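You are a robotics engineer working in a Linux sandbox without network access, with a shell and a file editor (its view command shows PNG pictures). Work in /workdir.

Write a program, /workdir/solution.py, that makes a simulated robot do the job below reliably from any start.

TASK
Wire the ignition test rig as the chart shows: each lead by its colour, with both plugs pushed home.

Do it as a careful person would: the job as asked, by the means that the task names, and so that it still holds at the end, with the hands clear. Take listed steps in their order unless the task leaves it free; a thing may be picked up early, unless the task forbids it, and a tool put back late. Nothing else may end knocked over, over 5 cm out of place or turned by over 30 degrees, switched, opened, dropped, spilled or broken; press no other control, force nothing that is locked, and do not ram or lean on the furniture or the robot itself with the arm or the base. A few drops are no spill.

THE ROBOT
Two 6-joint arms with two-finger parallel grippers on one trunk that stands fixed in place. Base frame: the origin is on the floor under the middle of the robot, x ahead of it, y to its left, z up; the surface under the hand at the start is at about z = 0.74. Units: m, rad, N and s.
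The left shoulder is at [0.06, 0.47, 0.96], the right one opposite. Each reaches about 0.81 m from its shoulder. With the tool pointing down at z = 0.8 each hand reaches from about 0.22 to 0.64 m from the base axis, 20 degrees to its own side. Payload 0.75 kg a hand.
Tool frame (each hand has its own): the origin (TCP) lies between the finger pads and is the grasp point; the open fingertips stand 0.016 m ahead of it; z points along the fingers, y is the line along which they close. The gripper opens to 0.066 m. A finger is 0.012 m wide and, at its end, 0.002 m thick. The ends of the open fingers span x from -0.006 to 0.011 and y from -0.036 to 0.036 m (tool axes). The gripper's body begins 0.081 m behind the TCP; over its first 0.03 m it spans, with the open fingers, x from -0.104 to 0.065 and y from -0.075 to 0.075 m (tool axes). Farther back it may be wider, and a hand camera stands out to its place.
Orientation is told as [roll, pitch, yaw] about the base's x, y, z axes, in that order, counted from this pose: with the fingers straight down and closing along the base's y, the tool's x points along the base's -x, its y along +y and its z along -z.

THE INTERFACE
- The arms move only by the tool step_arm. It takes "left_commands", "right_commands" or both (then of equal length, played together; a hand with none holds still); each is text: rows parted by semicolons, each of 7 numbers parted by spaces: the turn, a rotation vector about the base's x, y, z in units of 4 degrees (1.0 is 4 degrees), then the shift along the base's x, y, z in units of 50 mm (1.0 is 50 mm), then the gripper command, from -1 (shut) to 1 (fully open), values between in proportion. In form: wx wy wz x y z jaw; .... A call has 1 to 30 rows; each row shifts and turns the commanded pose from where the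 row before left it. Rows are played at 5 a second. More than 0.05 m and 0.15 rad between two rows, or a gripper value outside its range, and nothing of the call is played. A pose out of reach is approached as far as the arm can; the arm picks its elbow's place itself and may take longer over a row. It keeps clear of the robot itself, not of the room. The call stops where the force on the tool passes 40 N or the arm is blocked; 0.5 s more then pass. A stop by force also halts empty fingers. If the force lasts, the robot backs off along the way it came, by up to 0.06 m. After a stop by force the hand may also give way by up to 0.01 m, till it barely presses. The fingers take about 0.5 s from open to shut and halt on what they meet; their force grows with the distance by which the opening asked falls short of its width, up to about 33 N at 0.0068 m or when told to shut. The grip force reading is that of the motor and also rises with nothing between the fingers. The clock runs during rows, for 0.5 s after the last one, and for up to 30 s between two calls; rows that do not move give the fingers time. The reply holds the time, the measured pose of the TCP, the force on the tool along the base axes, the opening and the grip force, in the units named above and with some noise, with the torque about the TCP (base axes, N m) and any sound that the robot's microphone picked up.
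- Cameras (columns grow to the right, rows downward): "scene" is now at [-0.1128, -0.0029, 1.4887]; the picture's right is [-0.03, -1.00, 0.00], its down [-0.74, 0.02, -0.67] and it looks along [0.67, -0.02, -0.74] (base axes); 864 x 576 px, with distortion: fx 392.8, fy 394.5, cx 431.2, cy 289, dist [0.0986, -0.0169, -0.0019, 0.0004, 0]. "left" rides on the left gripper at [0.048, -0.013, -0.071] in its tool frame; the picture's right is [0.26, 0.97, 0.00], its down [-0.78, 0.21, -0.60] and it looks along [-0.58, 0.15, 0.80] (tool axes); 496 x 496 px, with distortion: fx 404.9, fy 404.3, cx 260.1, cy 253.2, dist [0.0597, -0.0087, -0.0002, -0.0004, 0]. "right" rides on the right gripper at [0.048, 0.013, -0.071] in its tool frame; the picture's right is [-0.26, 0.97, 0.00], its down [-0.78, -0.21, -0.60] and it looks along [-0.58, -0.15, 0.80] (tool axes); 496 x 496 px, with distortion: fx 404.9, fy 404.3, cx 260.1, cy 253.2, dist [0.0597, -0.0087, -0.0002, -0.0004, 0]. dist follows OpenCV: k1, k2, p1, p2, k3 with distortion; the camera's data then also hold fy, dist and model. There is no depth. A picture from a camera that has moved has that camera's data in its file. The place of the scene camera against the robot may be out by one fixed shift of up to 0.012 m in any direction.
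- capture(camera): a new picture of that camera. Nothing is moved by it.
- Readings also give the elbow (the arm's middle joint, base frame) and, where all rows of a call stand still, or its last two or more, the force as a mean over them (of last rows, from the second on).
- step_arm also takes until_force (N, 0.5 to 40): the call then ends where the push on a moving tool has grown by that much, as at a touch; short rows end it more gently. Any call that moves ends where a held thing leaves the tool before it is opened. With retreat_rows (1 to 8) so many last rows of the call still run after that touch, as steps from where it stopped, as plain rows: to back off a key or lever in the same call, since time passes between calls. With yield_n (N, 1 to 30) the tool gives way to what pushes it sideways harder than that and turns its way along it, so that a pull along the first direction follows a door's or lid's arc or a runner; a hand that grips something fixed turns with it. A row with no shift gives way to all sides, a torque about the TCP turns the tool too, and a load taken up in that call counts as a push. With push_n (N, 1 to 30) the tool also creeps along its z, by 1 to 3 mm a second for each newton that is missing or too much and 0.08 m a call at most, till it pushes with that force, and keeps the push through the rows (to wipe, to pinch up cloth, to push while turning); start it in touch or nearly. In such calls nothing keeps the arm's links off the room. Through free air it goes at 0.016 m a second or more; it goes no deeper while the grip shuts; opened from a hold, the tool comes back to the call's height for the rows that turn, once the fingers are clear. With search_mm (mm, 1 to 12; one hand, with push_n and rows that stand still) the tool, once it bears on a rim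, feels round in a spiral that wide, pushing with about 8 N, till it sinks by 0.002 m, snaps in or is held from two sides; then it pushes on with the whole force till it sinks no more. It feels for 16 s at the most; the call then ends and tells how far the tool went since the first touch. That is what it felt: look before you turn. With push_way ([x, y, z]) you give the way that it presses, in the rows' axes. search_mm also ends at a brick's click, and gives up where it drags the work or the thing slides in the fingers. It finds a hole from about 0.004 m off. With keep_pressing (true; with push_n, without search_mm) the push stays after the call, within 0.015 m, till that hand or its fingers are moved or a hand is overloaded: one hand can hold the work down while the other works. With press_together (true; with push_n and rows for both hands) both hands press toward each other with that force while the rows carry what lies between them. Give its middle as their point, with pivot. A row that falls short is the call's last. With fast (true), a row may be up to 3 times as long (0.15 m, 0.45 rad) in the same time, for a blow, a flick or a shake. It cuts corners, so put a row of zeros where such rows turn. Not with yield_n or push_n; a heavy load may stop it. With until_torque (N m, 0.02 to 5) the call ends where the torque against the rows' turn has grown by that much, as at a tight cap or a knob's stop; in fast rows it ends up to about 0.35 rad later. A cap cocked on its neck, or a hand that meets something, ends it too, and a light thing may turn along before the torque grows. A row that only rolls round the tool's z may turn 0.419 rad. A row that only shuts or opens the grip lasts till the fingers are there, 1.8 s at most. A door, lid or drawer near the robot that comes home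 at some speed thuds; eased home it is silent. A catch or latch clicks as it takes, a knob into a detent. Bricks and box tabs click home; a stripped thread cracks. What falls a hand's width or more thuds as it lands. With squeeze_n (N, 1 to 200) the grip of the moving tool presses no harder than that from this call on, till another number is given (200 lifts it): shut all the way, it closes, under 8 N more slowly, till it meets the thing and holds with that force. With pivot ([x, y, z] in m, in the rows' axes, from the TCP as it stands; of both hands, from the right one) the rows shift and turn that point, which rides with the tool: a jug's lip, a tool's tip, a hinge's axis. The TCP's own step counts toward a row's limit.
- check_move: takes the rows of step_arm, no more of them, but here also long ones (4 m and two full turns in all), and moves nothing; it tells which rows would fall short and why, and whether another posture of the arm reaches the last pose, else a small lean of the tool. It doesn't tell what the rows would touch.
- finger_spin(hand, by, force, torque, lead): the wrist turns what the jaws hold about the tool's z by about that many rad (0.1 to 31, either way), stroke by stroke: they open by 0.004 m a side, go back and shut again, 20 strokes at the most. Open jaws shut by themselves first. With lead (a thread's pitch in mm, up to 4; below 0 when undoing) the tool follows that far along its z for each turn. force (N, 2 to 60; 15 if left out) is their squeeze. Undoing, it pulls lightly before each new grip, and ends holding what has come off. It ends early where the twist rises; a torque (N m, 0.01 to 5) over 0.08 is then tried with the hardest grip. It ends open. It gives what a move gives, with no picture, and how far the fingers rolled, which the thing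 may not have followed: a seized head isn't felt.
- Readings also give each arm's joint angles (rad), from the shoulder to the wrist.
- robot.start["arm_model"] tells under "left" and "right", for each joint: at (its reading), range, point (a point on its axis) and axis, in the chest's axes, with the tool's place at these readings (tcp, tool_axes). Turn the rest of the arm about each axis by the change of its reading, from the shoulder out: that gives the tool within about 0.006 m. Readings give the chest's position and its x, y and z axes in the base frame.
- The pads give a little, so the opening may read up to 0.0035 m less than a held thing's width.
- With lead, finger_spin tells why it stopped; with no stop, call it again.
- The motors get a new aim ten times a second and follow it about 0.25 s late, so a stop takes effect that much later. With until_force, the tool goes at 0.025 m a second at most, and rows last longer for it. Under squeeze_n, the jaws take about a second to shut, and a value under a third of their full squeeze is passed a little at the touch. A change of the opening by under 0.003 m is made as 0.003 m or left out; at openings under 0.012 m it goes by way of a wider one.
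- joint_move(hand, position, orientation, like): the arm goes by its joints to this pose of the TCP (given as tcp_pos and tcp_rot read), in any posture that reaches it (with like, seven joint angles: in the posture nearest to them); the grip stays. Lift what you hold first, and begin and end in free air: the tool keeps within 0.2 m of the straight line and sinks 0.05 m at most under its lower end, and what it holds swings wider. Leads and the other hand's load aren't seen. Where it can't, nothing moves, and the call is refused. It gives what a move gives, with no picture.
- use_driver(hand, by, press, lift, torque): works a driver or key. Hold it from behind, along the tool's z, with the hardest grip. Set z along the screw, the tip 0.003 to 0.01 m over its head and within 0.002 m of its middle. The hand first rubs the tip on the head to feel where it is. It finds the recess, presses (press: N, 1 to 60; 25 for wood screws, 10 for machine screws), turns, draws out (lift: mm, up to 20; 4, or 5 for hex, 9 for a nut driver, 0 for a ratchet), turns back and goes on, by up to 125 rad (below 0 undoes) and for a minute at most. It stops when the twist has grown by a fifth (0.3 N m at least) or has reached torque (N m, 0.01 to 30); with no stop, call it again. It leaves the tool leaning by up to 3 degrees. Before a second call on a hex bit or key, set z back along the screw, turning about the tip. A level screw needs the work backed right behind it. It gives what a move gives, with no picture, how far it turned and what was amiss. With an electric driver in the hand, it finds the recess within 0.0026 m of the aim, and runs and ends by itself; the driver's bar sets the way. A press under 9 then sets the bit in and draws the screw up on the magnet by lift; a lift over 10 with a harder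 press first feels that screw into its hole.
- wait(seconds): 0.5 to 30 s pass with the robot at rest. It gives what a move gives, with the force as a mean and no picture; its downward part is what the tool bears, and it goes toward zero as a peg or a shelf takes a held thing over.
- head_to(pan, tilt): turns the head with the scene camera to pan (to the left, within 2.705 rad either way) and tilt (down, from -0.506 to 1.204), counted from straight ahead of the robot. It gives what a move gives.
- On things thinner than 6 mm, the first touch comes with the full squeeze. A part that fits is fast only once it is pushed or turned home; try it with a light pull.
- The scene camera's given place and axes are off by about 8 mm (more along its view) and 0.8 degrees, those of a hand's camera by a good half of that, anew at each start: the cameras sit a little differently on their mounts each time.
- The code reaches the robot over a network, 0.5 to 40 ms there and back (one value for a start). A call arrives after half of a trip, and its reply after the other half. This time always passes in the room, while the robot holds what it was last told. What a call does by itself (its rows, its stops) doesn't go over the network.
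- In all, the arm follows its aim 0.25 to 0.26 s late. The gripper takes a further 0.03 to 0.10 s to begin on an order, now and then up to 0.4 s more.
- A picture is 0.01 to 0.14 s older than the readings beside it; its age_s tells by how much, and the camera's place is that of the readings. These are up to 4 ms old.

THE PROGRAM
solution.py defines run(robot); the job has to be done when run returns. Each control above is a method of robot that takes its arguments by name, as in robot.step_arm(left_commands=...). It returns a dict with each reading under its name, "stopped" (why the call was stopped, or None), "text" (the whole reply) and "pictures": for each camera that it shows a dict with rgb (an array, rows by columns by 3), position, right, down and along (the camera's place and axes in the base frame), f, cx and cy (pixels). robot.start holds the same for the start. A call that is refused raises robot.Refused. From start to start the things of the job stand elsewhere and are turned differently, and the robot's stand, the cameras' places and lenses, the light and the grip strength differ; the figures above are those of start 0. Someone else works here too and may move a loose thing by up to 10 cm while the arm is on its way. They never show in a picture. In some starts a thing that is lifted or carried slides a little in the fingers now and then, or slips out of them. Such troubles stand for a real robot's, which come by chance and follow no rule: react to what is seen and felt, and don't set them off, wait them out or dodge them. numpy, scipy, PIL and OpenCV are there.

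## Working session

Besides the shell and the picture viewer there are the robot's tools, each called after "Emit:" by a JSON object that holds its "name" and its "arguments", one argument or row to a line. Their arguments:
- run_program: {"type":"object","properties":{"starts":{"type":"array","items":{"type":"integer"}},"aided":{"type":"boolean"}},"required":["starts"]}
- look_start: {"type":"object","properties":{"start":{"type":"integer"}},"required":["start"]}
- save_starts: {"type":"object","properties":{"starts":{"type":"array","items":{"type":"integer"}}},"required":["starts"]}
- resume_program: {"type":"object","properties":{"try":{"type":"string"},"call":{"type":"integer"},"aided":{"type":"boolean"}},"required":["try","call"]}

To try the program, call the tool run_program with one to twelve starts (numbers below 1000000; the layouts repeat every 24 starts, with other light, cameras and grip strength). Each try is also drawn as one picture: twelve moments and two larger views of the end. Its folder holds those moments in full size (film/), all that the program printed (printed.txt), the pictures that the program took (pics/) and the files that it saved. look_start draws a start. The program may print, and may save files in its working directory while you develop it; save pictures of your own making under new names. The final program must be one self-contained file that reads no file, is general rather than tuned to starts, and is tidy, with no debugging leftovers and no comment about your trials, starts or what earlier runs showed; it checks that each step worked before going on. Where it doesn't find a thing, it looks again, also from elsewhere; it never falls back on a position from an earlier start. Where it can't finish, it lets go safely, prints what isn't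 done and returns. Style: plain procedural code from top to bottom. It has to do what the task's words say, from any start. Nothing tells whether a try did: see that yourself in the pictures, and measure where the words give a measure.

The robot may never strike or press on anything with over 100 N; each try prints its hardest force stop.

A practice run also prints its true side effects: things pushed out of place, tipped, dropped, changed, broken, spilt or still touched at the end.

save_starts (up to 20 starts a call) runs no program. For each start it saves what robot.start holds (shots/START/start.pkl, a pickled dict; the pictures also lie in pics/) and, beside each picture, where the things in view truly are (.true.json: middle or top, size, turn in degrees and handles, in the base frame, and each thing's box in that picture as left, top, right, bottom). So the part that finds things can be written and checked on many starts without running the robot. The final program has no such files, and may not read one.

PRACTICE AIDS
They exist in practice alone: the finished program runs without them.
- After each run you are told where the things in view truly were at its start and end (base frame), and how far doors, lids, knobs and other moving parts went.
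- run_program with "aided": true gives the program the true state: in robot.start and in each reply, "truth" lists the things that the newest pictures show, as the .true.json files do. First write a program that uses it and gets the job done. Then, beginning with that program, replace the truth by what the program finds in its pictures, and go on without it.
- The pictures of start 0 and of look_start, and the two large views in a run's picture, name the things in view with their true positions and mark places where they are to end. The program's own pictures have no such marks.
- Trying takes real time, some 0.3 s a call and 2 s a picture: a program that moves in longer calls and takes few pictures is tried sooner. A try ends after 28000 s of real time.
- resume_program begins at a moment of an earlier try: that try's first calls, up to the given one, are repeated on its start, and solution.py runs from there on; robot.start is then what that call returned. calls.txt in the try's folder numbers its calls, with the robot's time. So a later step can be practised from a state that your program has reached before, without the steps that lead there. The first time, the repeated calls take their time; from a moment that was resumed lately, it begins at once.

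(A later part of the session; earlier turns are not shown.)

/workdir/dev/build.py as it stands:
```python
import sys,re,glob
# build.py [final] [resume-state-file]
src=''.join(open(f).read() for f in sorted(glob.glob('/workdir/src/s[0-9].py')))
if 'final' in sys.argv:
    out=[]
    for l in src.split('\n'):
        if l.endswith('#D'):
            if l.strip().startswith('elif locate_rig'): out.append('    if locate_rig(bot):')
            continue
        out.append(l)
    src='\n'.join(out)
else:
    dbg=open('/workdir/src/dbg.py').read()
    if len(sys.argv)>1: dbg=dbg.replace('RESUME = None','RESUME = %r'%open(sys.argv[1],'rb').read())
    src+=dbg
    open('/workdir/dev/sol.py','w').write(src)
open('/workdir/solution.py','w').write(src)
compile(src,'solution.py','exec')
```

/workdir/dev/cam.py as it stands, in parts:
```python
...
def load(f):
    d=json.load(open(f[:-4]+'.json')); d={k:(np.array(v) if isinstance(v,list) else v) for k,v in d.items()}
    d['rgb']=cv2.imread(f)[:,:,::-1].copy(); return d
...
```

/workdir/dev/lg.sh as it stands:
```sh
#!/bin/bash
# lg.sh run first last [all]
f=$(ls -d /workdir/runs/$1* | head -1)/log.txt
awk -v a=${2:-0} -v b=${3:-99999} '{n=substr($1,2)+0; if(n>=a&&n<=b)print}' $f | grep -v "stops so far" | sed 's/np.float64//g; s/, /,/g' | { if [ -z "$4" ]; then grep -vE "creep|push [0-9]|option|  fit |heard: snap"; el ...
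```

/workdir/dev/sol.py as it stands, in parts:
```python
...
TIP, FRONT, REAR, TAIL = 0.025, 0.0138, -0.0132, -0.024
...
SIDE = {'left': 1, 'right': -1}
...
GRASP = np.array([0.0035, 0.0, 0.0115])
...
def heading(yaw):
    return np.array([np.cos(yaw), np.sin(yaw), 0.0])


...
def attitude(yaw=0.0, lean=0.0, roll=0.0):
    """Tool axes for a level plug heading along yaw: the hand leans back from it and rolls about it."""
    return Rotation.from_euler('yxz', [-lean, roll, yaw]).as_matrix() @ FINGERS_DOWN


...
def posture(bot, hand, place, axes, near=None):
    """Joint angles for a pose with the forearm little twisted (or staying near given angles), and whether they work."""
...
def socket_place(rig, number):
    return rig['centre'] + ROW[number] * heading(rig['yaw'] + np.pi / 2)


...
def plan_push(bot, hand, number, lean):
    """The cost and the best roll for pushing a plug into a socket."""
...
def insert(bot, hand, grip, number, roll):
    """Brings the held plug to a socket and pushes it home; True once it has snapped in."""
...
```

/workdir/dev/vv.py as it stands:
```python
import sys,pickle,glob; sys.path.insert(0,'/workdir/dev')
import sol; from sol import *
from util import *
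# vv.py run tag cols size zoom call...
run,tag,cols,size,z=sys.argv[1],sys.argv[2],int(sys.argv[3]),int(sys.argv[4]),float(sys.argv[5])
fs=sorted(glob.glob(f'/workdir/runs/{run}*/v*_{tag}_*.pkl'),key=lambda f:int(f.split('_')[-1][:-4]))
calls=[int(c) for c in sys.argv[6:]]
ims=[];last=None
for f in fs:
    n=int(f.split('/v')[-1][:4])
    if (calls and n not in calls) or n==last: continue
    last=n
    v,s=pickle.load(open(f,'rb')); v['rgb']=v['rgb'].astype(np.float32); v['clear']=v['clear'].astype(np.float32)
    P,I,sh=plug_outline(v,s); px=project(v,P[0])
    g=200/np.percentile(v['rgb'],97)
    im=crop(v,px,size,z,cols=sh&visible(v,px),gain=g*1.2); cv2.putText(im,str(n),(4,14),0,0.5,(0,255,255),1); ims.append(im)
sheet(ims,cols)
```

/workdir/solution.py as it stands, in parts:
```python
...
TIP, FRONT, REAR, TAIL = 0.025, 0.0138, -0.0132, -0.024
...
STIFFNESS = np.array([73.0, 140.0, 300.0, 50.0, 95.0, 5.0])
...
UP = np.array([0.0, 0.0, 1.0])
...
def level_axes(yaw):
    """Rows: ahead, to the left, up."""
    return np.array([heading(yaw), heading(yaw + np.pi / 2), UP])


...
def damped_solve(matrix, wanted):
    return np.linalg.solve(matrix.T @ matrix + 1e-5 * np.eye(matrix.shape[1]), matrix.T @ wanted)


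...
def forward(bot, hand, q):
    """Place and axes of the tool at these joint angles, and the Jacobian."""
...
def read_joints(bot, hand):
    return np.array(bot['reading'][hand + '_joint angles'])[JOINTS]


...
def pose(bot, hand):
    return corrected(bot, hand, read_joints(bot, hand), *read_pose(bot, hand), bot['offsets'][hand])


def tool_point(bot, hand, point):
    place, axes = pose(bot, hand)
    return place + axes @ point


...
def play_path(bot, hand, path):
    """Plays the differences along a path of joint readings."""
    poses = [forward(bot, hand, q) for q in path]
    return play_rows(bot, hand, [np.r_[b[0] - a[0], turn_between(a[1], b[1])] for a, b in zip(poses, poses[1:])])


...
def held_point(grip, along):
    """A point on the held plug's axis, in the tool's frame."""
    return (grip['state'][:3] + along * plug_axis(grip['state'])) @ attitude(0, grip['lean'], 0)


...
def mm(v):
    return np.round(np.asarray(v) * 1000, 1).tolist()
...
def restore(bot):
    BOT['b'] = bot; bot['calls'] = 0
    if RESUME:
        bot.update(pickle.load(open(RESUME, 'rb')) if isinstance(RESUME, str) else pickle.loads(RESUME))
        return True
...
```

```bash
cd /workdir; W=150 dev/lg.sh 021_start0 0 9999 all | grep -E "push |at hole|JOB|STOP" | sed 's/ False//; s/   */ /g' | grep -vE "push (2|4|6) " | cut -c1-100
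```

```text
[37] JOB black 9 right lean 0.4 roll -0.0 from [390.5,-114.0,746.0] yaw 0.13 score 0.77 cost 2.4 
[81] at hole [-2.0,0.2,-1.8] pressed 3.2 q [ 0.45 0.51 1.94 -0.4 0.39 0.9 ]
[85] push 8 [-1.9,0.3,-1.7] [-12.0,-1.6,1.5] 0.0106
[113] at hole [-2.2,0.9,-0.5] pressed 3.3 q [ 0.45 0.5 1.95 -0.42 0.38 0.91]
[117] push 8 [0.8,0.0,0.4] [-12.4,-3.1,1.5] 0.0106
[143] at hole [0.6,0.2,1.6] pressed 0.0 q [ 0.44 0.5 1.94 -0.38 0.4 0.88]
[147] push 8 [5.0,-0.9,1.7] [-12.8,-2.6,-2.0] 0.0103
[148] push 10 [6.1,-0.8,1.5] [-16.8,-4.2,-2.0] 0.0103
[149] push 12 [6.6,-0.6,1.5] [-20.5,-4.4,-0.9] 0.0103
[150] push 14 [7.8,-0.8,1.7] [-19.3,-2.6,0.8] 0.0103
[151] push 15.5 [8.0,-0.9,1.8] [-24.6,-5.8,-1.0] 0.0103
[152] push 17 [8.2,-1.1,2.2] [-26.3,-4.9,1.2] 0.0103
[153] push 18.5 [9.5,-1.0,2.2] [-23.7,-3.9,-2.9] 0.0103
[154] push 20 [10.3,-0.9,2.5] [-27.4,-4.8,-1.7] 0.0103
[155] push 21.5 [12.4,-1.4,3.6] [-27.1,-4.4,-1.2] 0.0103 True
[156] push 23 [13.1,-1.1,3.9] [-35.2,-6.7,-1.0] 0.0099 True
[164] JOB black 8 right lean 0.4 roll -0.0 from [390.5,-138.0,746.0] yaw 1.18 score 0.79 cost -2.0 
[171] JOB black 8 right lean 0.4 roll -0.0 from [390.5,-138.0,746.0] yaw 1.18 score 0.79 cost 0.0 
[178] JOB blue 6 right lean 0.4 roll -0.0 from [444.5,22.5,746.0] yaw 0.26 score 0.81 cost 1.1 
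[224] at hole [-1.9,0.2,-0.3] pressed 3.3 q [ 0.8 0.78 1.37 -0.36 0.77 1.14]
[228] push 8 [0.2,0.6,-0.1] [-9.8,-3.1,-1.1] 0.0106
[254] at hole [0.1,-0.0,-0.4] pressed 0.0 q [ 0.8 0.78 1.39 -0.37 0.74 1.15]
[258] push 8 [3.9,-0.3,0.1] [-12.2,-5.0,-0.7] 0.0103
[259] push 10 [5.8,-0.5,0.4] [-16.1,-7.0,-0.6] 0.0103
[260] push 12 [7.2,-0.7,0.4] [-16.4,-6.0,1.6] 0.0103
[261] push 14 [7.6,-0.8,0.4] [-24.2,-9.8,-0.7] 0.0103
[262] push 15.5 [7.8,-0.6,0.4] [-22.9,-8.4,0.6] 0.0103
[263] push 17 [12.1,-1.0,2.7] [-22.1,-6.4,-1.0] 0.0103 True
[264] push 18.5 [12.8,-0.6,2.3] [-29.0,-9.6,2.2] 0.0099 True
[272] JOB blue 5 right lean 0.4 roll 0.15 from [420.5,52.5,746.0] yaw 1.05 score 0.86 cost -1.7 
[319] at hole [0.4,0.1,0.6] pressed 0.0 q [ 0.88 0.93 1.09 -0.28 0.77 1.19]
[323] push 8 [5.0,-0.7,0.2] [-14.4,-8.6,0.7] 0.0099
[324] push 10 [6.3,-0.6,0.2] [-18.7,-12.8,1.6] 0.0099
[325] push 12 [7.3,-0.7,0.3] [-17.2,-4.5,0.0] 0.0099
[326] push 14 [7.7,-0.7,0.2] [-25.9,-14.4,0.5] 0.0099
[327] push 15.5 [8.6,-0.8,0.5] [-21.1,-10.5,-1.0] 0.0099
[328] push 17 [11.4,-1.1,0.2] [-22.2,-7.6,-3.1] 0.0099 True
[329] push 18.5 [11.7,-1.0,0.0] [-27.6,-8.8,0.2] 0.0099 True
[337] JOB yellow 3 left lean 0.4 roll 0.0 from [381.5,253.5,746.0] yaw 0.26 score 0.70 cost 1.7 
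[382] at hole [0.9,0.3,-0.5] pressed 0.0 q [ 0.81 0.84 1.25 -0.29 0.85 1.1 ]
[386] push 8 [3.7,0.1,-0.1] [-14.2,6.4,0.7] 0.0103
[387] push 10 [6.1,-0.4,1.4] [-18.5,9.2,-0.7] 0.0103
[388] push 12 [6.6,-0.4,1.4] [-19.7,9.0,-0.4] 0.0103
[389] push 14 [7.6,-0.7,1.4] [-19.2,5.4,0.0] 0.0103
[390] push 15.5 [8.0,-0.9,1.3] [-24.8,9.9,0.7] 0.0103
[391] push 17 [8.5,-0.8,1.3] [-25.6,8.9,0.6] 0.0103
[392] push 18.5 [8.8,-0.8,1.2] [-25.1,7.6,0.9] 0.0103
[393] push 20 [10.0,-0.8,1.6] [-26.3,7.9,-1.2] 0.0099
[394] push 21.5 [12.9,-0.8,1.5] [-28.9,8.9,-2.5] 0.0099 True
[395] STOP left stopped in row 1 (left hand): the force on the tool passed its limit at 40 N (the re
[395] push 23 [12.3,-0.2,1.9] [-5.8,6.3,1.5] 0.0099 True
[402] JOB yellow 2 left lean 0.4 roll 0.0 from [375.5,255.0,746.0] yaw 1.31 score 0.78 cost -1.5 
[413] JOB yellow 2 left lean 0.4 roll 0.0 from [354.5,102.0,746.0] yaw -1.18 score 0.63 cost -1.9 
[420] JOB yellow 2 left lean 0.4 roll 0.0 from [375.5,255.0,746.0] yaw 1.31 score 0.78 cost 0.6 
[432] JOB yellow 2 left lean 0.4 roll 0.0 from [345.5,172.5,746.0] yaw -2.09 score 0.56 cost -0.7 
[439] JOB yellow 2 left lean 0.4 roll 0.0 from [470.0,82.5,746.0] yaw 0.00 score 0.55 cost -1.2 
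[449] JOB yellow 2 left lean 0.4 roll 0.0 from [371.0,87.0,746.0] yaw -0.79 score 0.50 cost -0.5 
[456] JOB yellow 2 left lean 0.4 roll 0.0 from [354.5,102.0,746.0] yaw -1.18 score 0.64 cost 0.1 
[463] JOB green 0 left lean 0.4 roll 0.0 from [393.5,202.5,746.0] yaw 0.39 score 0.75 cost 1.7 
[476] JOB green 0 left lean 0.4 roll 0.0 from [393.5,202.5,746.0] yaw 0.39 score 0.76 cost 1.7 
[490] JOB red 4 right lean 0.4 roll 0.45 from [402.5,-205.5,746.0] yaw 0.26 score 0.76 cost 2.8 
[533] at hole [-2.5,1.6,-0.4] pressed 3.4 q [0.87 0.95 1.11 0.02 0.51 1.04]
[537] push 8 [0.4,0.0,0.1] [-10.3,-2.3,-0.2] 0.0099
[562] at hole [-2.8,2.6,-1.1] pressed 3.8 q [0.88 0.96 1.1 0.01 0.51 1.05]
[566] push 8 [-2.8,3.0,-1.1] [-12.1,-4.3,0.2] 0.0099
[592] at hole [0.2,0.1,1.9] pressed 0.0 q [0.87 0.94 1.12 0.01 0.51 1.04]
[596] push 8 [3.0,-0.8,1.0] [-13.5,-7.7,-0.8] 0.0099
[597] push 10 [5.3,-1.1,1.3] [-12.7,-5.9,-0.8] 0.0099
[598] push 12 [6.8,-1.0,1.2] [-19.6,-9.9,0.6] 0.0099
[599] push 14 [7.6,-1.0,1.0] [-25.4,-14.3,0.8] 0.0099
[600] push 15.5 [12.0,-1.8,2.5] [-20.8,-8.3,-1.9] 0.0099 True
[601] push 17 [12.5,-1.5,2.1] [-27.9,-11.7,4.9] 0.0099 True
[609] JOB red 7 right lean 0.4 roll -0.0 from [423.5,-220.5,746.0] yaw -1.18 score 0.79 cost -1.5 
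[652] at hole [-2.1,0.6,0.1] pressed 3.4 q [ 0.74 0.68 1.58 -0.43 0.62 1.16]
[656] push 8 [2.1,-0.5,0.9] [-11.7,-5.0,-0.6] 0.0106
[657] push 10 [3.1,-0.4,0.8] [-14.8,-3.8,0.1] 0.0106
[658] push 12 [4.0,-0.6,0.9] [-21.0,-7.9,0.0] 0.0106
[659] push 14 [4.6,-0.7,0.8] [-23.6,-8.3,0.0] 0.0106
[660] push 15.5 [4.8,-0.8,0.8] [-23.4,-8.5,1.2] 0.0106
[661] push 17 [7.4,-0.9,1.9] [-21.1,-5.6,-1.6] 0.0106
[662] push 18.5 [9.3,-0.7,2.2] [-23.3,-2.6,-2.7] 0.0106 True
[663] push 20 [9.5,-0.6,2.0] [-29.9,-7.9,0.9] 0.0106 True
[671] JOB yellow 2 left lean 0.4 roll 0.0 from [375.5,255.0,746.0] yaw 1.31 score 0.78 cost 4.6 
[684] JOB yellow 2 left lean 0.4 roll 0.0 from [345.5,172.5,746.0] yaw -2.09 score 0.58 cost 1.0 
[691] JOB yellow 2 left lean 0.4 roll 0.0 from [470.0,82.5,746.0] yaw 0.00 score 0.54 cost 0.8 
```

```bash
cd /workdir; grep -l push_n dev/e*.py; grep -n push_n dev/e*.py | head; sed -n 165,172p runs/021_start9/calls.txt | cut -c1-200; python3 dev/vv.py 021_start9 held 3 300 1.5 159 240 706 799 889 1054
```

```text
dev/e5.py
dev/e5.py:6:    play_rows(bot,h,[np.zeros(6)]*3,push_n=18,search_mm=6,push_way=list(ax[0])); show(bot,h,'search')
165 172.6 s step_arm
166 173.3 s step_arm
167 174.1 s step_arm
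168 174.8 s step_arm
169 175.5 s step_arm
170 176.2 s step_arm
171 176.9 s step_arm
172 177.6 s step_arm
```

View /workdir/dev/a.png

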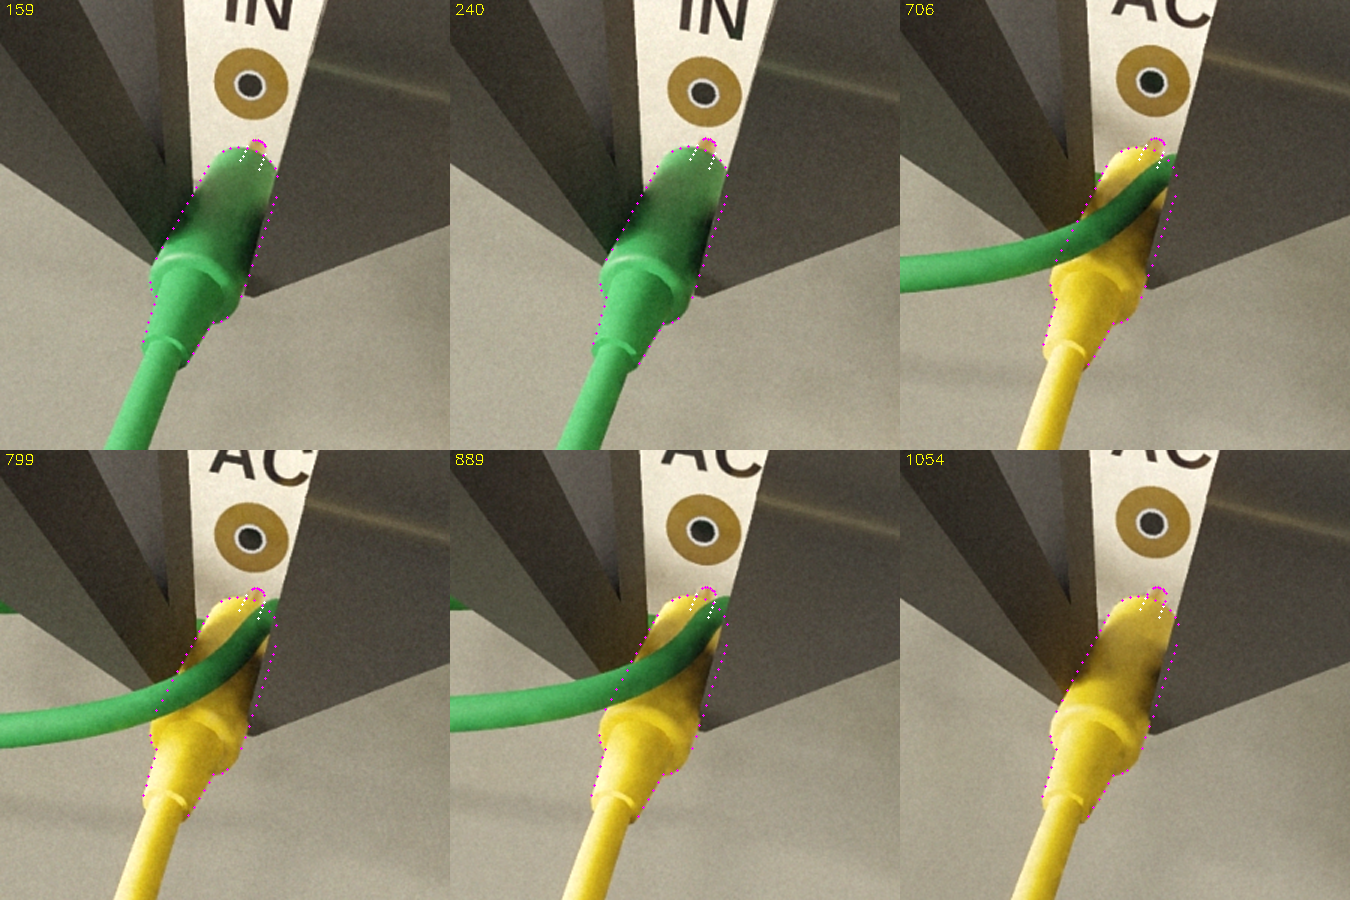

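```bash
cd /workdir; cat > dev/exp.py <<'EOF'
import sys
# exp.py experiment-file state-file [name=value...]: builds solution.py = debug program with run() replaced
import subprocess
subprocess.run(['python3','/workdir/dev/build.py',sys.argv[2]],check=True)
src=open('/workdir/solution.py').read()
src+='\n'+'\n'.join(sys.argv[3:])+'\n'+open(sys.argv[1]).read()+'''
def run(robot):
    bot = {'robot': robot, 'reading': robot.start}
    restore(bot)
    experiment(bot)
'''
open('/workdir/solution.py','w').write(src)
EOF
cat > dev/e20.py <<'EOF'
def experiment(bot):
    hand='left'; bot['opening'][hand]=0.0
    grip={'lean':0.4,'state':np.array([0.002,-0.0001,-0.0103,-0.008,0.041])}
    tip=held_point(grip,TIP); hole=tool_point(bot,hand,tip)-np.array([-0.2,0,-0.5])/1000
    ahead,left,_=level_axes(bot['rig']['yaw'])
    q = read_joints(bot, hand)
    jacobian = forward(bot, hand, q + bot['offsets'][hand])[2]
    per_metre = damped_solve(jacobian, np.r_[ahead, 0, 0, 0])
    arm=pose(bot, hand)[1] @ tip
    def pn(f): return jacobian.T @ np.r_[f, np.cross(arm, f)] / STIFFNESS
    st={'sent':np.zeros(6)}
    def depth(): return (tool_point(bot, hand, tip) - hole) @ ahead
    start=depth()
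    def go(forces,tag=''):
        d=depth()
        path=[q+st['sent']]+[q+(d-start+0.0005)*per_metre+pn(f[0]*ahead+f[1]*left+f[2]*UP) for f in forces]
        free=play_path(bot,hand,path); st['sent']=path[-1]-q
        if not free: st['sent']=read_joints(bot,hand)-q
        sn='snap' in bot['reading']['text']
        print(forces[-1],tag,mm(tool_point(bot,hand,tip)-hole),bot['reading'][hand+'_force'],bot['reading'][hand+'_torque'],'' if free else 'STOP','SNAP' if sn else '')
        return sn
    for f in (2,4,6,8,10,12,14): go([(f,0,0)])
    if MODE==0:
        for f in (14,17,20):
            for y,z in ((0,-4),(3,0),(0,4),(-3,0),(0,-8),(6,0),(0,8),(-6,0)):
                if go([(f,y,z)]): return
    if MODE==1:
        for f in (22,26,30,34):
            if go([(f,0,0),(f,0,0),(6,0,0)]): return
    if MODE==2:
        for f in (14,17,20,23,26):
            r=bot['robot'].step_arm(left_commands=';'.join(['0 0 0 0 0 0 -1']*5),push_n=f,push_way=list(ahead)); bot['reading']=r
            print(f,mm(tool_point(bot,hand,tip)-hole),r[hand+'_force'],r['stopped'],'snap' in r['text'])
            if 'snap' in r['text']: return
EOF
python3 dev/exp.py dev/e20.py runs/021_start9/state0115.pkl MODE=0
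```

```text
(no output)
```

Emit:
{"name": "resume_program", "arguments": {
  "try": "021_start9",
  "call": 168,
  "aided": true
}}

```text
start 9: the program ran to its end; ended at 198 s after 31 calls; force stops 4, the hardest at 46 N; side effects: rig green lead a is still touched; picture: runs/022_start9/film.png
truly, at the start (base frame, m): green test lead middle [0.403, 0.233, 0.744]; green bullet plug middle [0.491, 0.267, 0.746], turned -89.0 degrees; green bullet plug middle [0.488, 0.201, 0.746], turned -89.0 degrees; yellow test lead middle [0.424, 0.264, 0.743]; yellow bullet plug middle [0.504, 0.307, 0.746], turned -86.0 degrees; yellow bullet plug middle [0.516, 0.235, 0.746], turned -90.0 degrees; red test lead middle [0.305, -0.25, 0.743]; red bullet plug middle [0.39, -0.192, 0.746], turned -76.0 degrees; red bullet plug middle [0.407, -0.26, 0.746], turned -76.0 degrees; blue test lead middle [0.377, 0.101, 0.743]; blue bullet plug middle [0.467, 0.125, 0.746], turned -97.0 degrees; blue bullet plug middle [0.459, 0.056, 0.746], turned -97.0 degrees; black test lead middle [0.326, -0.014, 0.743]; black bullet plug middle [0.419, -0.002, 0.746], turned -105.0 degrees; black bullet plug middle [0.401, -0.07, 0.746], turned -105.0 degrees
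truly, at the end (base frame, m): green test lead middle [0.436, 0.32, 0.75]; green bullet plug middle [0.542, 0.37, 0.766], turned -90.0 degrees; green bullet plug middle [0.472, 0.21, 0.746], turned -137.0 degrees; yellow test lead middle [0.444, 0.305, 0.743]; yellow bullet plug middle [0.53, 0.309, 0.746], turned -116.0 degrees; yellow bullet plug middle [0.518, 0.237, 0.746], turned -112.0 degrees; red test lead middle [0.31, -0.251, 0.743]; red bullet plug middle [0.401, -0.199, 0.746], turned -75.0 degrees; red bullet plug middle [0.407, -0.26, 0.746], turned -76.0 degrees; blue test lead middle [0.377, 0.101, 0.743]; blue bullet plug middle [0.467, 0.125, 0.746], turned -97.0 degrees; blue bullet plug middle [0.459, 0.056, 0.746], turned -97.0 degrees; black test lead middle [0.427, -0.21, 0.755]; black bullet plug middle [0.423, -0.086, 0.746], turned -17.0 degrees; black bullet plug middle [0.547, -0.255, 0.766], turned -90.0 degrees
(2, 0, 0)  [1.1, 0.3, 0.0] [-6.9, 1.3, 2.5] [0.16, 0.21, -0.03]  
(4, 0, 0)  [1.9, 0.0, 0.4] [-10.5, 1.4, 2.0] [0.02, 0.26, 0.09]  
(6, 0, 0)  [3.0, -0.2, 0.4] [-12.4, 1.3, 2.2] [0.04, 0.38, 0.08]  
(8, 0, 0)  [4.0, -0.0, 0.3] [-16.0, 1.8, 0.9] [0.01, 0.27, 0.04]  
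(10, 0, 0)  [6.0, -0.2, 0.5] [-13.2, 0.6, -1.7] [0.01, 0.51, 0.02]  
(12, 0, 0)  [7.0, -0.3, 0.4] [-30.6, 4.2, -1.3] [0.15, -2.76, -0.08]  
(14, 0, 0)  [7.1, -0.4, 0.2] [-36.2, 4.5, -1.6] [0.14, -3.63, -0.09]  
(14, 0, -4)  [6.8, -0.2, 0.4] [-11.5, 2.2, 4.4] [0.14, -3.68, -0.04] STOP 
(14, 3, 0)  [6.9, -0.6, 0.2] [-23.2, -1.7, -1.2] [0.17, -1.74, -0.1]  
(14, 0, 4)  [7.0, -0.6, 0.3] [-22.8, 0.8, -5.8] [0.32, -1.21, -0.07]  
(14, -3, 0)  [7.0, -0.5, 0.3] [-22.4, 4.2, -1.4] [0.03, -1.18, 0.16]  
(14, 0, -8)  [7.2, -0.3, 0.4] [-31.0, 5.0, 11.4] [0.01, -2.11, -0.05]  
(14, 6, 0)  [7.2, -0.7, 0.2] [-30.3, -3.4, -1.7] [0.15, -3.5, -0.24]  
(14, 0, 8)  [7.2, -0.7, -0.0] [-26.4, 1.7, -13.9] [-0.02, -3.19, 0.0]  
(14, -6, 0)  [7.2, -0.5, 0.2] [-25.1, 7.2, -2.7] [0.05, -2.44, 0.22]  
(17, 0, -4)  [7.2, -0.7, 0.3] [-31.8, 2.4, 1.4] [0.3, -3.18, -0.08]  
(17, 3, 0)  [7.6, -0.9, 0.3] [-30.7, 0.8, -3.1] [0.0, -2.85, -0.1]  
(17, 0, 4)  [7.6, -0.9, 0.2] [-27.2, 1.6, -9.7] [0.37, -2.51, 0.0]  
(17, -3, 0)  [7.6, -0.8, 0.2] [-27.9, 3.7, -4.9] [0.4, -3.57, 0.09]  
(17, 0, -8)  [7.7, -0.6, 0.4] [-24.3, 1.9, 9.4] [0.12, -1.66, 0.04]  
(17, 6, 0)  [7.7, -1.0, 0.2] [-26.6, -3.8, -2.7] [-0.02, -2.32, -0.19]  
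(17, 0, 8)  [7.7, -0.9, 0.0] [-36.1, 4.1, -11.9] [0.34, -4.22, 0.03]  
(17, -6, 0)  [7.1, -0.0, 0.5] [-12.5, 2.4, 3.6] [0.2, -3.8, -0.04] STOP 
(20, 0, -4)  [7.2, -0.5, 0.4] [-33.0, 2.7, 3.1] [0.17, -1.9, -0.01]  
(20, 3, 0)  [7.6, -0.9, 0.5] [-25.8, -2.1, -4.0] [0.43, -1.53, -0.13]  
(20, 0, 4)  [7.8, -0.8, 0.3] [-29.4, 3.0, -8.2] [0.08, -1.73, -0.01]  
(20, -3, 0)  [7.9, -0.7, 0.5] [-33.7, 5.9, -5.1] [0.3, -2.79, 0.01]  
(20, 0, -8)  [8.3, -0.4, 0.3] [-30.1, 1.1, 10.3] [0.08, -1.89, 0.0]  
(20, 6, 0)  [8.5, -0.7, -0.0] [-36.2, -2.4, -3.5] [0.44, -4.5, -0.2]  
(20, 0, 8)  [7.9, -0.1, 0.5] [-13.8, 1.9, 4.1] [0.16, -4.04, -0.07] STOP 
(20, -6, 0)  [7.5, -0.2, 0.5] [-11.6, 1.8, 4.1] [0.11, -3.76, -0.05] STOP
```

```bash
cd /workdir; ls runs/022_start9/film runs/022_start9; python3 - <<'EOF'
import cv2,glob
f=sorted(glob.glob('/workdir/runs/022_start9/film/*'))
print(f)
im=cv2.imread(f[-1]); print(im.shape)
EOF
```

```text
runs/022_start9:
calls.txt
film
film.png
log.txt
printed.txt
solution.py

runs/022_start9/film:
00_0s.png
01_19s.png
02_30s.png
03_49s.png
04_67s.png
05_78s.png
06_94s.png
07_105s.png
08_129s.png
09_153s.png
10_170s.png
11_198s.png
['/workdir/runs/022_start9/film/00_0s.png', '/workdir/runs/022_start9/film/01_19s.png', '/workdir/runs/022_start9/film/02_30s.png', '/workdir/runs/022_start9/film/03_49s.png', '/workdir/runs/022_start9/film/04_67s.png', '/workdir/runs/022_start9/film/05_78s.png', '/workdir/runs/022_start9/film/06_94s.png', '/workdir/runs/022_start9/film/07_105s.png', '/workdir/runs/022_start9/film/08_129s.png', '/workdir/runs/022_start9/film/09_153s.png', '/workdir/runs/022_start9/film/10_170s.png', '/workdir/runs/022_start9/film/11_198s.png']
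(400, 640, 3)
```

View /workdir/runs/022_start9/film.png

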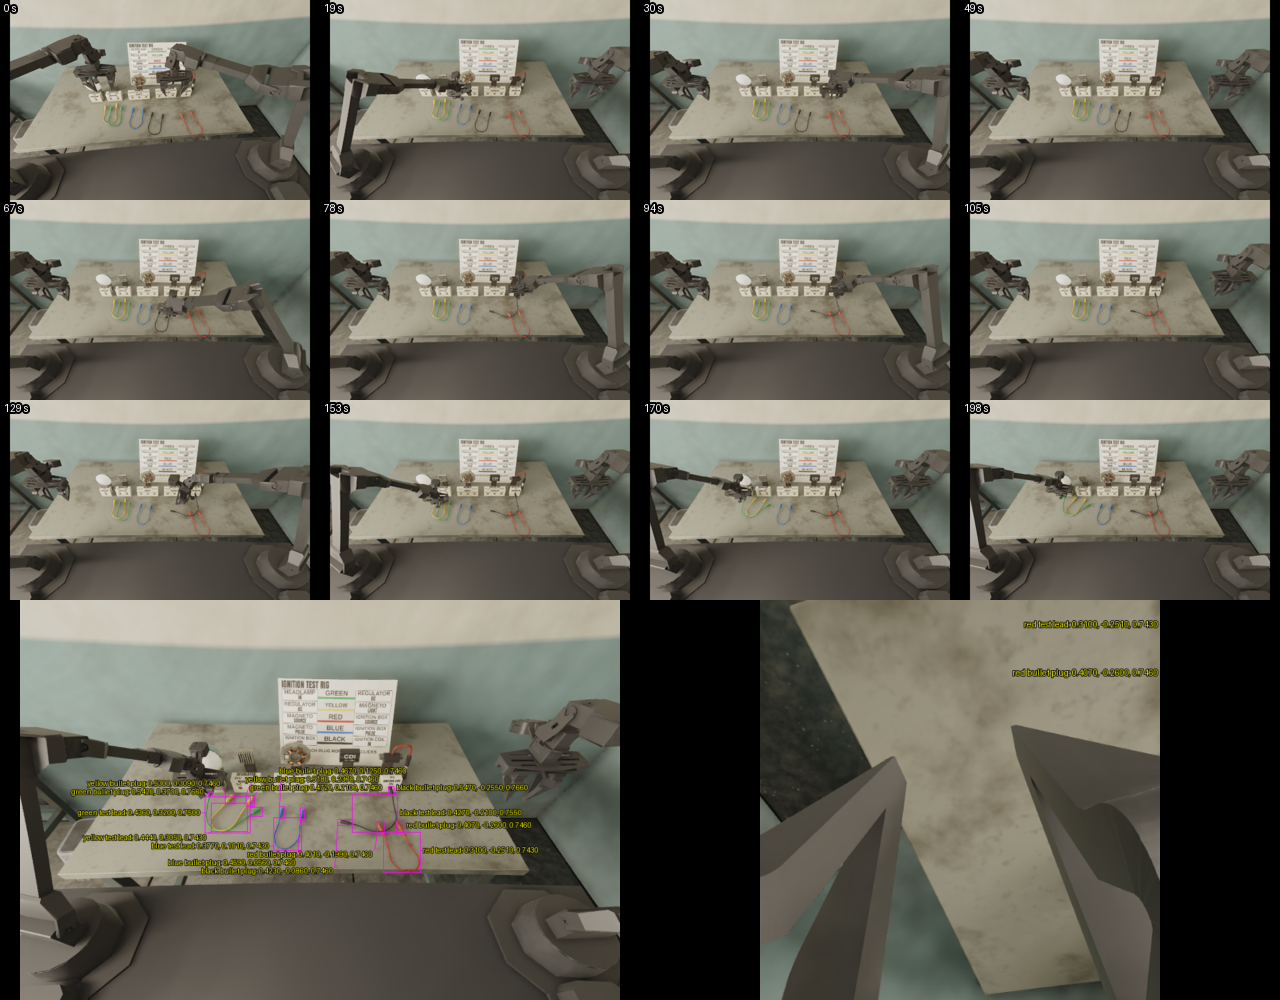

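```bash
cd /workdir; ls runs/021_start9/pics | head -30; python3 - <<'EOF'
import cv2,glob,numpy as np
fs=sorted(glob.glob('/workdir/runs/021_start9/pics/*scene.png'))
im=cv2.imread(fs[1] if len(fs)>1 else fs[0]); print(fs[:3])
c=cv2.resize(im[120:330,200:620],None,fx=3.2,fy=3.2,interpolation=cv2.INTER_CUBIC)
cv2.imwrite('/workdir/dev/a.png',np.clip(c*1.2,0,255).astype(np.uint8))
EOF
cat shots/9/pics/*scene*.true.json | head -c 1500
```

```text
000_left.json
000_left.png
000_right.json
000_right.png
000_scene.json
000_scene.png
005_scene.json
005_scene.png
008_left.json
008_left.png
011_left.json
011_left.png
013_left.json
013_left.png
015_left.json
015_left.png
018_left.json
018_left.png
020_left.json
020_left.png
028_right.json
028_right.png
030_right.json
030_right.png
032_right.json
032_right.png
035_right.json
035_right.png
037_right.json
037_right.png
['/workdir/runs/021_start9/pics/000_scene.png', '/workdir/runs/021_start9/pics/005_scene.png', '/workdir/runs/021_start9/pics/044_scene.png']
{"time_s": 0.0, "things": [{"name": "green test lead", "centre": [0.403, 0.233, 0.744], "corners": [[0.363, 0.256, 0.746], [0.365, 0.202, 0.743], [0.465, 0.2, 0.746], [0.468, 0.267, 0.746]], "top_z": 0.746, "box": [282, 319, 321, 364]}, {"name": "green bullet plug", "centre": [0.491, 0.267, 0.746], "size": [0.012, 0.012, 0.05], "yaw": -89.0, "tilt": 90, "foot_top_z": [0.74, 0.752], "box": [288, 304, 295, 322]}, {"name": "green bullet plug", "centre": [0.488, 0.201, 0.746], "size": [0.012, 0.012, 0.05], "yaw": -89.0, "tilt": 90, "foot_top_z": [0.74, 0.752], "box": [318, 303, 324, 320]}, {"name": "yellow test lead", "centre": [0.424, 0.264, 0.743], "corners": [[0.38, 0.281, 0.742], [0.389, 0.233, 0.742], [0.493, 0.235, 0.746], [0.481, 0.305, 0.746]], "top_z": 0.746, "box": [268,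 311, 307, 357]}, {"name": "yellow bullet plug", "centre": [0.504, 0.307, 0.746], "size": [0.012, 0.012, 0.05], "yaw": -86.0, "tilt": 90, "foot_top_z": [0.74, 0.752], "box": [271, 301, 278, 317]}, {"name": "yellow bullet plug", "centre": [0.516, 0.235, 0.746], "size": [0.012, 0.012, 0.05], "yaw": -90.0, "tilt": 90, "foot_top_z": [0.74, 0.752], "box": [304, 295, 311, 312]}, {"name": "red test lead", "centre": [0.305, -0.25, 0.743], "corners": [[0.255, -0.232, 0.742], [0.269, -0.289, 0.742], [0.385, -0.266, 0.746], [0.368, -0.198, 0.746]], "top_z": 0.746, "box": [499, 334, 555, 392]}, {"name": "red bullet plug", "centre": [0.39, -0.192, 0.746], "size": [0.012, 0.012, 0.05], "yaw": -76.0, "tilt": 90, "foot_
```

View /workdir/dev/a.png

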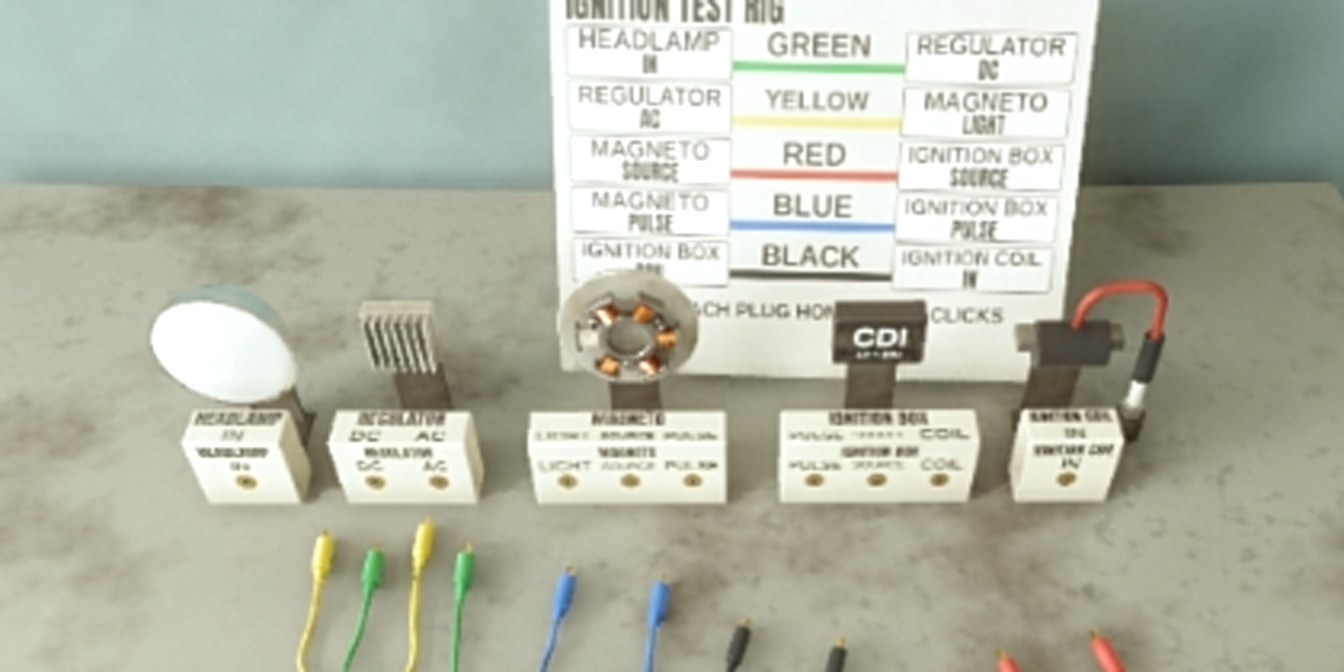

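```bash
cd /workdir; python3 dev/build.py; cat > dev/t23.py <<'EOF'
import sys,pickle; sys.path.insert(0,'/workdir/dev')
import sol; from sol import *
st=pickle.load(open('/workdir/runs/021_start9/state0036.pkl','rb'))
s0=pickle.load(open('/workdir/shots/0/start.pkl','rb'))
bot=dict(st,reading=s0); bot['offsets']=dict.fromkeys(SIDE,np.zeros(6))
for face,yc in ((0.46,-0.06),(0.46,0.11),(0.51,0.03),(0.57,-0.06),(0.57,0.11)):
    bot['rig']={'centre':np.array([face,yc,0.766]),'yaw':0.0}
    print('face',face,yc)
    for n in (0,1,3,4,5,6,9):
        out=[]
        for lean in (0.4,0.5,0.6,0.7):
            best=None
            for hand in SIDE:
                bot['pushes']={}
                c,roll=plan_push(bot,hand,n,lean); c-=4*(lean-0.4)
                if best is None or c<best[0]:
                    axes=attitude(0,lean,roll); q,_=posture(bot,hand,socket_place(bot['rig'],n)-FRONT*heading(0)-axes@GRASP,axes)
                    best=(c,hand[0],roll,q)
            out.append('%.1f %s r%.2f q3 %.2f q4 %.2f'%(best[0],best[1],best[2],best[3][3],best[3][4]))
        print('  ',n,' | '.join(out))
EOF
python3 dev/t23.py
```

```text
face 0.46 -0.06
   0 0.0 l r0.00 q3 -0.62 q4 0.40 | 0.0 l r0.00 q3 -1.00 q4 0.35 | 0.0 l r0.00 q3 -1.42 q4 0.37 | 0.0 l r0.00 q3 1.39 q4 -0.44
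   1 0.0 l r0.00 q3 -0.53 q4 0.58 | 0.0 l r0.00 q3 -0.77 q4 0.53 | 0.0 l r0.00 q3 -1.04 q4 0.52 | 0.0 l r0.00 q3 -1.30 q4 0.55
   3 0.0 l r0.00 q3 -0.41 q4 0.95 | 0.0 l r0.00 q3 -0.55 q4 0.88 | 0.0 l r0.00 q3 -0.71 q4 0.84 | 0.0 l r0.00 q3 -0.88 q4 0.82
   4 0.0 r r-0.00 q3 -0.43 q4 0.88 | 0.0 r r-0.00 q3 -0.58 q4 0.81 | 0.0 r r-0.00 q3 -0.76 q4 0.77 | 0.0 r r-0.00 q3 -0.94 q4 0.76
   5 0.0 r r-0.00 q3 -0.46 q4 0.75 | 0.0 r r-0.00 q3 -0.65 q4 0.69 | 0.0 r r-0.00 q3 -0.85 q4 0.66 | 0.0 r r-0.00 q3 -1.06 q4 0.66
   6 0.0 r r-0.00 q3 -0.55 q4 0.54 | 0.0 r r-0.00 q3 -0.82 q4 0.48 | 0.0 r r-0.00 q3 -1.12 q4 0.48 | 0.0 r r-0.00 q3 -1.40 q4 0.51
   9 0.3 r r-0.15 q3 -0.88 q4 0.37 | 0.3 r r-0.15 q3 -1.32 q4 0.33 | 0.3 r r-0.15 q3 1.35 q4 -0.36 | 0.0 r r-0.00 q3 0.64 q4 -0.40
face 0.46 0.11
   0 0.5 l r0.15 q3 -0.94 q4 0.29 | 0.6 l r0.30 q3 -1.45 q4 0.42 | 0.3 l r0.15 q3 1.03 q4 -0.32 | 0.0 l r0.00 q3 0.31 q4 -0.40
   1 0.3 l r0.15 q3 -0.81 q4 0.44 | 0.3 l r0.15 q3 -1.16 q4 0.40 | 0.1 l r0.00 q3 1.27 q4 -0.28 | 0.0 l r0.00 q3 0.94 q4 -0.41
   3 0.0 l r0.00 q3 -0.55 q4 0.53 | 0.0 l r0.00 q3 -0.82 q4 0.48 | 0.0 l r0.00 q3 -1.13 q4 0.47 | 0.0 l r0.00 q3 -1.41 q4 0.51
   4 0.0 l r0.00 q3 -0.51 q4 0.63 | 0.0 l r0.00 q3 -0.73 q4 0.58 | 0.0 l r0.00 q3 -0.98 q4 0.56 | 0.0 l r0.00 q3 -1.22 q4 0.58
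   5 0.0 l r0.00 q3 -0.47 q4 0.74 | 0.0 l r0.00 q3 -0.65 q4 0.68 | 0.0 l r0.00 q3 -0.86 q4 0.66 | 0.0 l r0.00 q3 -1.07 q4 0.66
   6 0.0 r r-0.00 q3 -0.41 q4 0.96 | 0.0 r r-0.00 q3 -0.55 q4 0.89 | 0.0 l r0.00 q3 -0.68 q4 0.90 | 0.0 l r0.00 q3 -0.83 q4 0.88
   9 0.0 r r-0.00 q3 -0.57 q4 0.49 | 0.0 r r-0.00 q3 -0.87 q4 0.44 | 0.0 r r-0.00 q3 -1.20 q4 0.44 | 0.0 r r-0.00 q3 -1.50 q4 0.49
face 0.51 0.03
   0 0.1 l r0.00 q3 -0.43 q4 0.32 | 0.3 l r0.15 q3 -1.01 q4 0.39 | 0.3 l r0.15 q3 -1.44 q4 0.37 | 0.0 l r0.00 q3 0.94 q4 -0.31
   1 0.0 l r0.00 q3 -0.48 q4 0.47 | 0.0 l r0.00 q3 -0.78 q4 0.38 | 0.0 l r0.00 q3 -1.20 q4 0.35 | 0.0 l r0.00 q3 1.54 q4 -0.39
   3 0.0 l r0.00 q3 -0.41 q4 0.76 | 0.0 l r0.00 q3 -0.59 q4 0.68 | 0.0 l r0.00 q3 -0.80 q4 0.63 | 0.0 l r0.00 q3 -1.04 q4 0.62
   4 0.0 l r0.00 q3 -0.39 q4 0.90 | 0.0 l r0.00 q3 -0.54 q4 0.81 | 0.0 l r0.00 q3 -0.71 q4 0.75 | 0.0 l r0.00 q3 -0.91 q4 0.72
   5 0.4 l r-0.15 q3 -0.29 q4 0.84 | 0.3 l r-0.15 q3 -0.45 q4 0.75 | 0.2 l r0.00 q3 -0.64 q4 0.90 | 0.0 l r0.00 q3 -0.80 q4 0.85
   6 0.0 r r-0.00 q3 -0.41 q4 0.80 | 0.0 r r-0.00 q3 -0.58 q4 0.72 | 0.0 r r-0.00 q3 -0.78 q4 0.66 | 0.0 r r-0.00 q3 -1.00 q4 0.64
   9 0.0 r r-0.00 q3 -0.48 q4 0.41 | 0.0 r r-0.00 q3 -0.83 q4 0.32 | 0.0 r r-0.00 q3 -1.35 q4 0.30 | 0.0 r r-0.00 q3 1.34 q4 -0.36
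face 0.57 -0.06
   0 0.0 l r0.00 q3 -0.35 q4 0.56 | 0.0 l r0.00 q3 -0.57 q4 0.44 | 0.0 l r0.00 q3 -0.92 q4 0.36 | 0.0 l r0.00 q3 -1.37 q4 0.34
   1 0.0 l r0.00 q3 -0.35 q4 0.74 | 0.0 l r0.00 q3 -0.52 q4 0.63 | 0.0 l r0.00 q3 -0.75 q4 0.55 | 0.0 l r0.00 q3 -1.03 q4 0.51
   3 0.9 l r-0.45 q3 0.08 q4 0.55 | 0.9 l r-0.45 q3 -0.12 q4 0.43 | 0.6 l r-0.30 q3 -0.49 q4 0.55 | 0.6 l r-0.30 q3 -0.77 q4 0.50
   4 0.7 r r0.30 q3 -0.09 q4 0.68 | 0.6 r r0.30 q3 -0.27 q4 0.56 | 0.3 r r0.15 q3 -0.55 q4 0.68 | 0.3 r r0.15 q3 -0.77 q4 0.62
   5 0.3 r r0.15 q3 -0.22 q4 0.74 | 0.0 r r-0.00 q3 -0.47 q4 0.82 | 0.0 r r-0.00 q3 -0.64 q4 0.73 | 0.0 r r-0.00 q3 -0.85 q4 0.67
   6 0.0 r r-0.00 q3 -0.36 q4 0.69 | 0.0 r r-0.00 q3 -0.54 q4 0.58 | 0.0 r r-0.00 q3 -0.79 q4 0.50 | 0.0 r r-0.00 q3 -1.11 q4 0.47
   9 0.0 r r-0.00 q3 -0.23 q4 0.40 | 0.3 r r-0.15 q3 -0.79 q4 0.39 | 0.3 r r-0.15 q3 -1.21 q4 0.32 | 0.3 r r-0.15 q3 1.40 q4 -0.32
face 0.57 0.11
   0 0.0 l r0.00 q3 -0.12 q4 0.37 | 0.4 l r0.15 q3 -0.79 q4 0.31 | 0.6 l r0.30 q3 -1.38 q4 0.40 | 0.5 l r0.15 q3 1.13 q4 -0.27
   1 0.0 l r0.00 q3 -0.30 q4 0.45 | 0.1 l r0.00 q3 -0.55 q4 0.32 | 0.3 l r0.15 q3 -1.11 q4 0.39 | 0.3 l r0.15 q3 -1.53 q4 0.38
   3 0.0 l r0.00 q3 -0.36 q4 0.69 | 0.0 l r0.00 q3 -0.54 q4 0.58 | 0.0 l r0.00 q3 -0.80 q4 0.50 | 0.0 l r0.00 q3 -1.11 q4 0.46
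   4 0.0 l r0.00 q3 -0.35 q4 0.80 | 0.0 l r0.00 q3 -0.51 q4 0.69 | 0.0 l r0.00 q3 -0.72 q4 0.60 | 0.0 l r0.00 q3 -0.97 q4 0.56
   5 0.3 l r-0.15 q3 -0.22 q4 0.74 | 0.0 l r0.00 q3 -0.47 q4 0.82 | 0.0 l r0.00 q3 -0.65 q4 0.73 | 0.0 l r0.00 q3 -0.86 q4 0.67
   6 1.0 r r0.45 q3 0.07 q4 0.56 | 0.9 r r0.45 q3 -0.13 q4 0.43 | 0.6 r r0.30 q3 -0.49 q4 0.55 | 0.6 r r0.30 q3 -0.76 q4 0.51
   9 0.0 r r-0.00 q3 -0.36 q4 0.65 | 0.0 r r-0.00 q3 -0.55 q4 0.54 | 0.0 r r-0.00 q3 -0.83 q4 0.46 | 0.0 r r-0.00 q3 -1.18 q4 0.43
```

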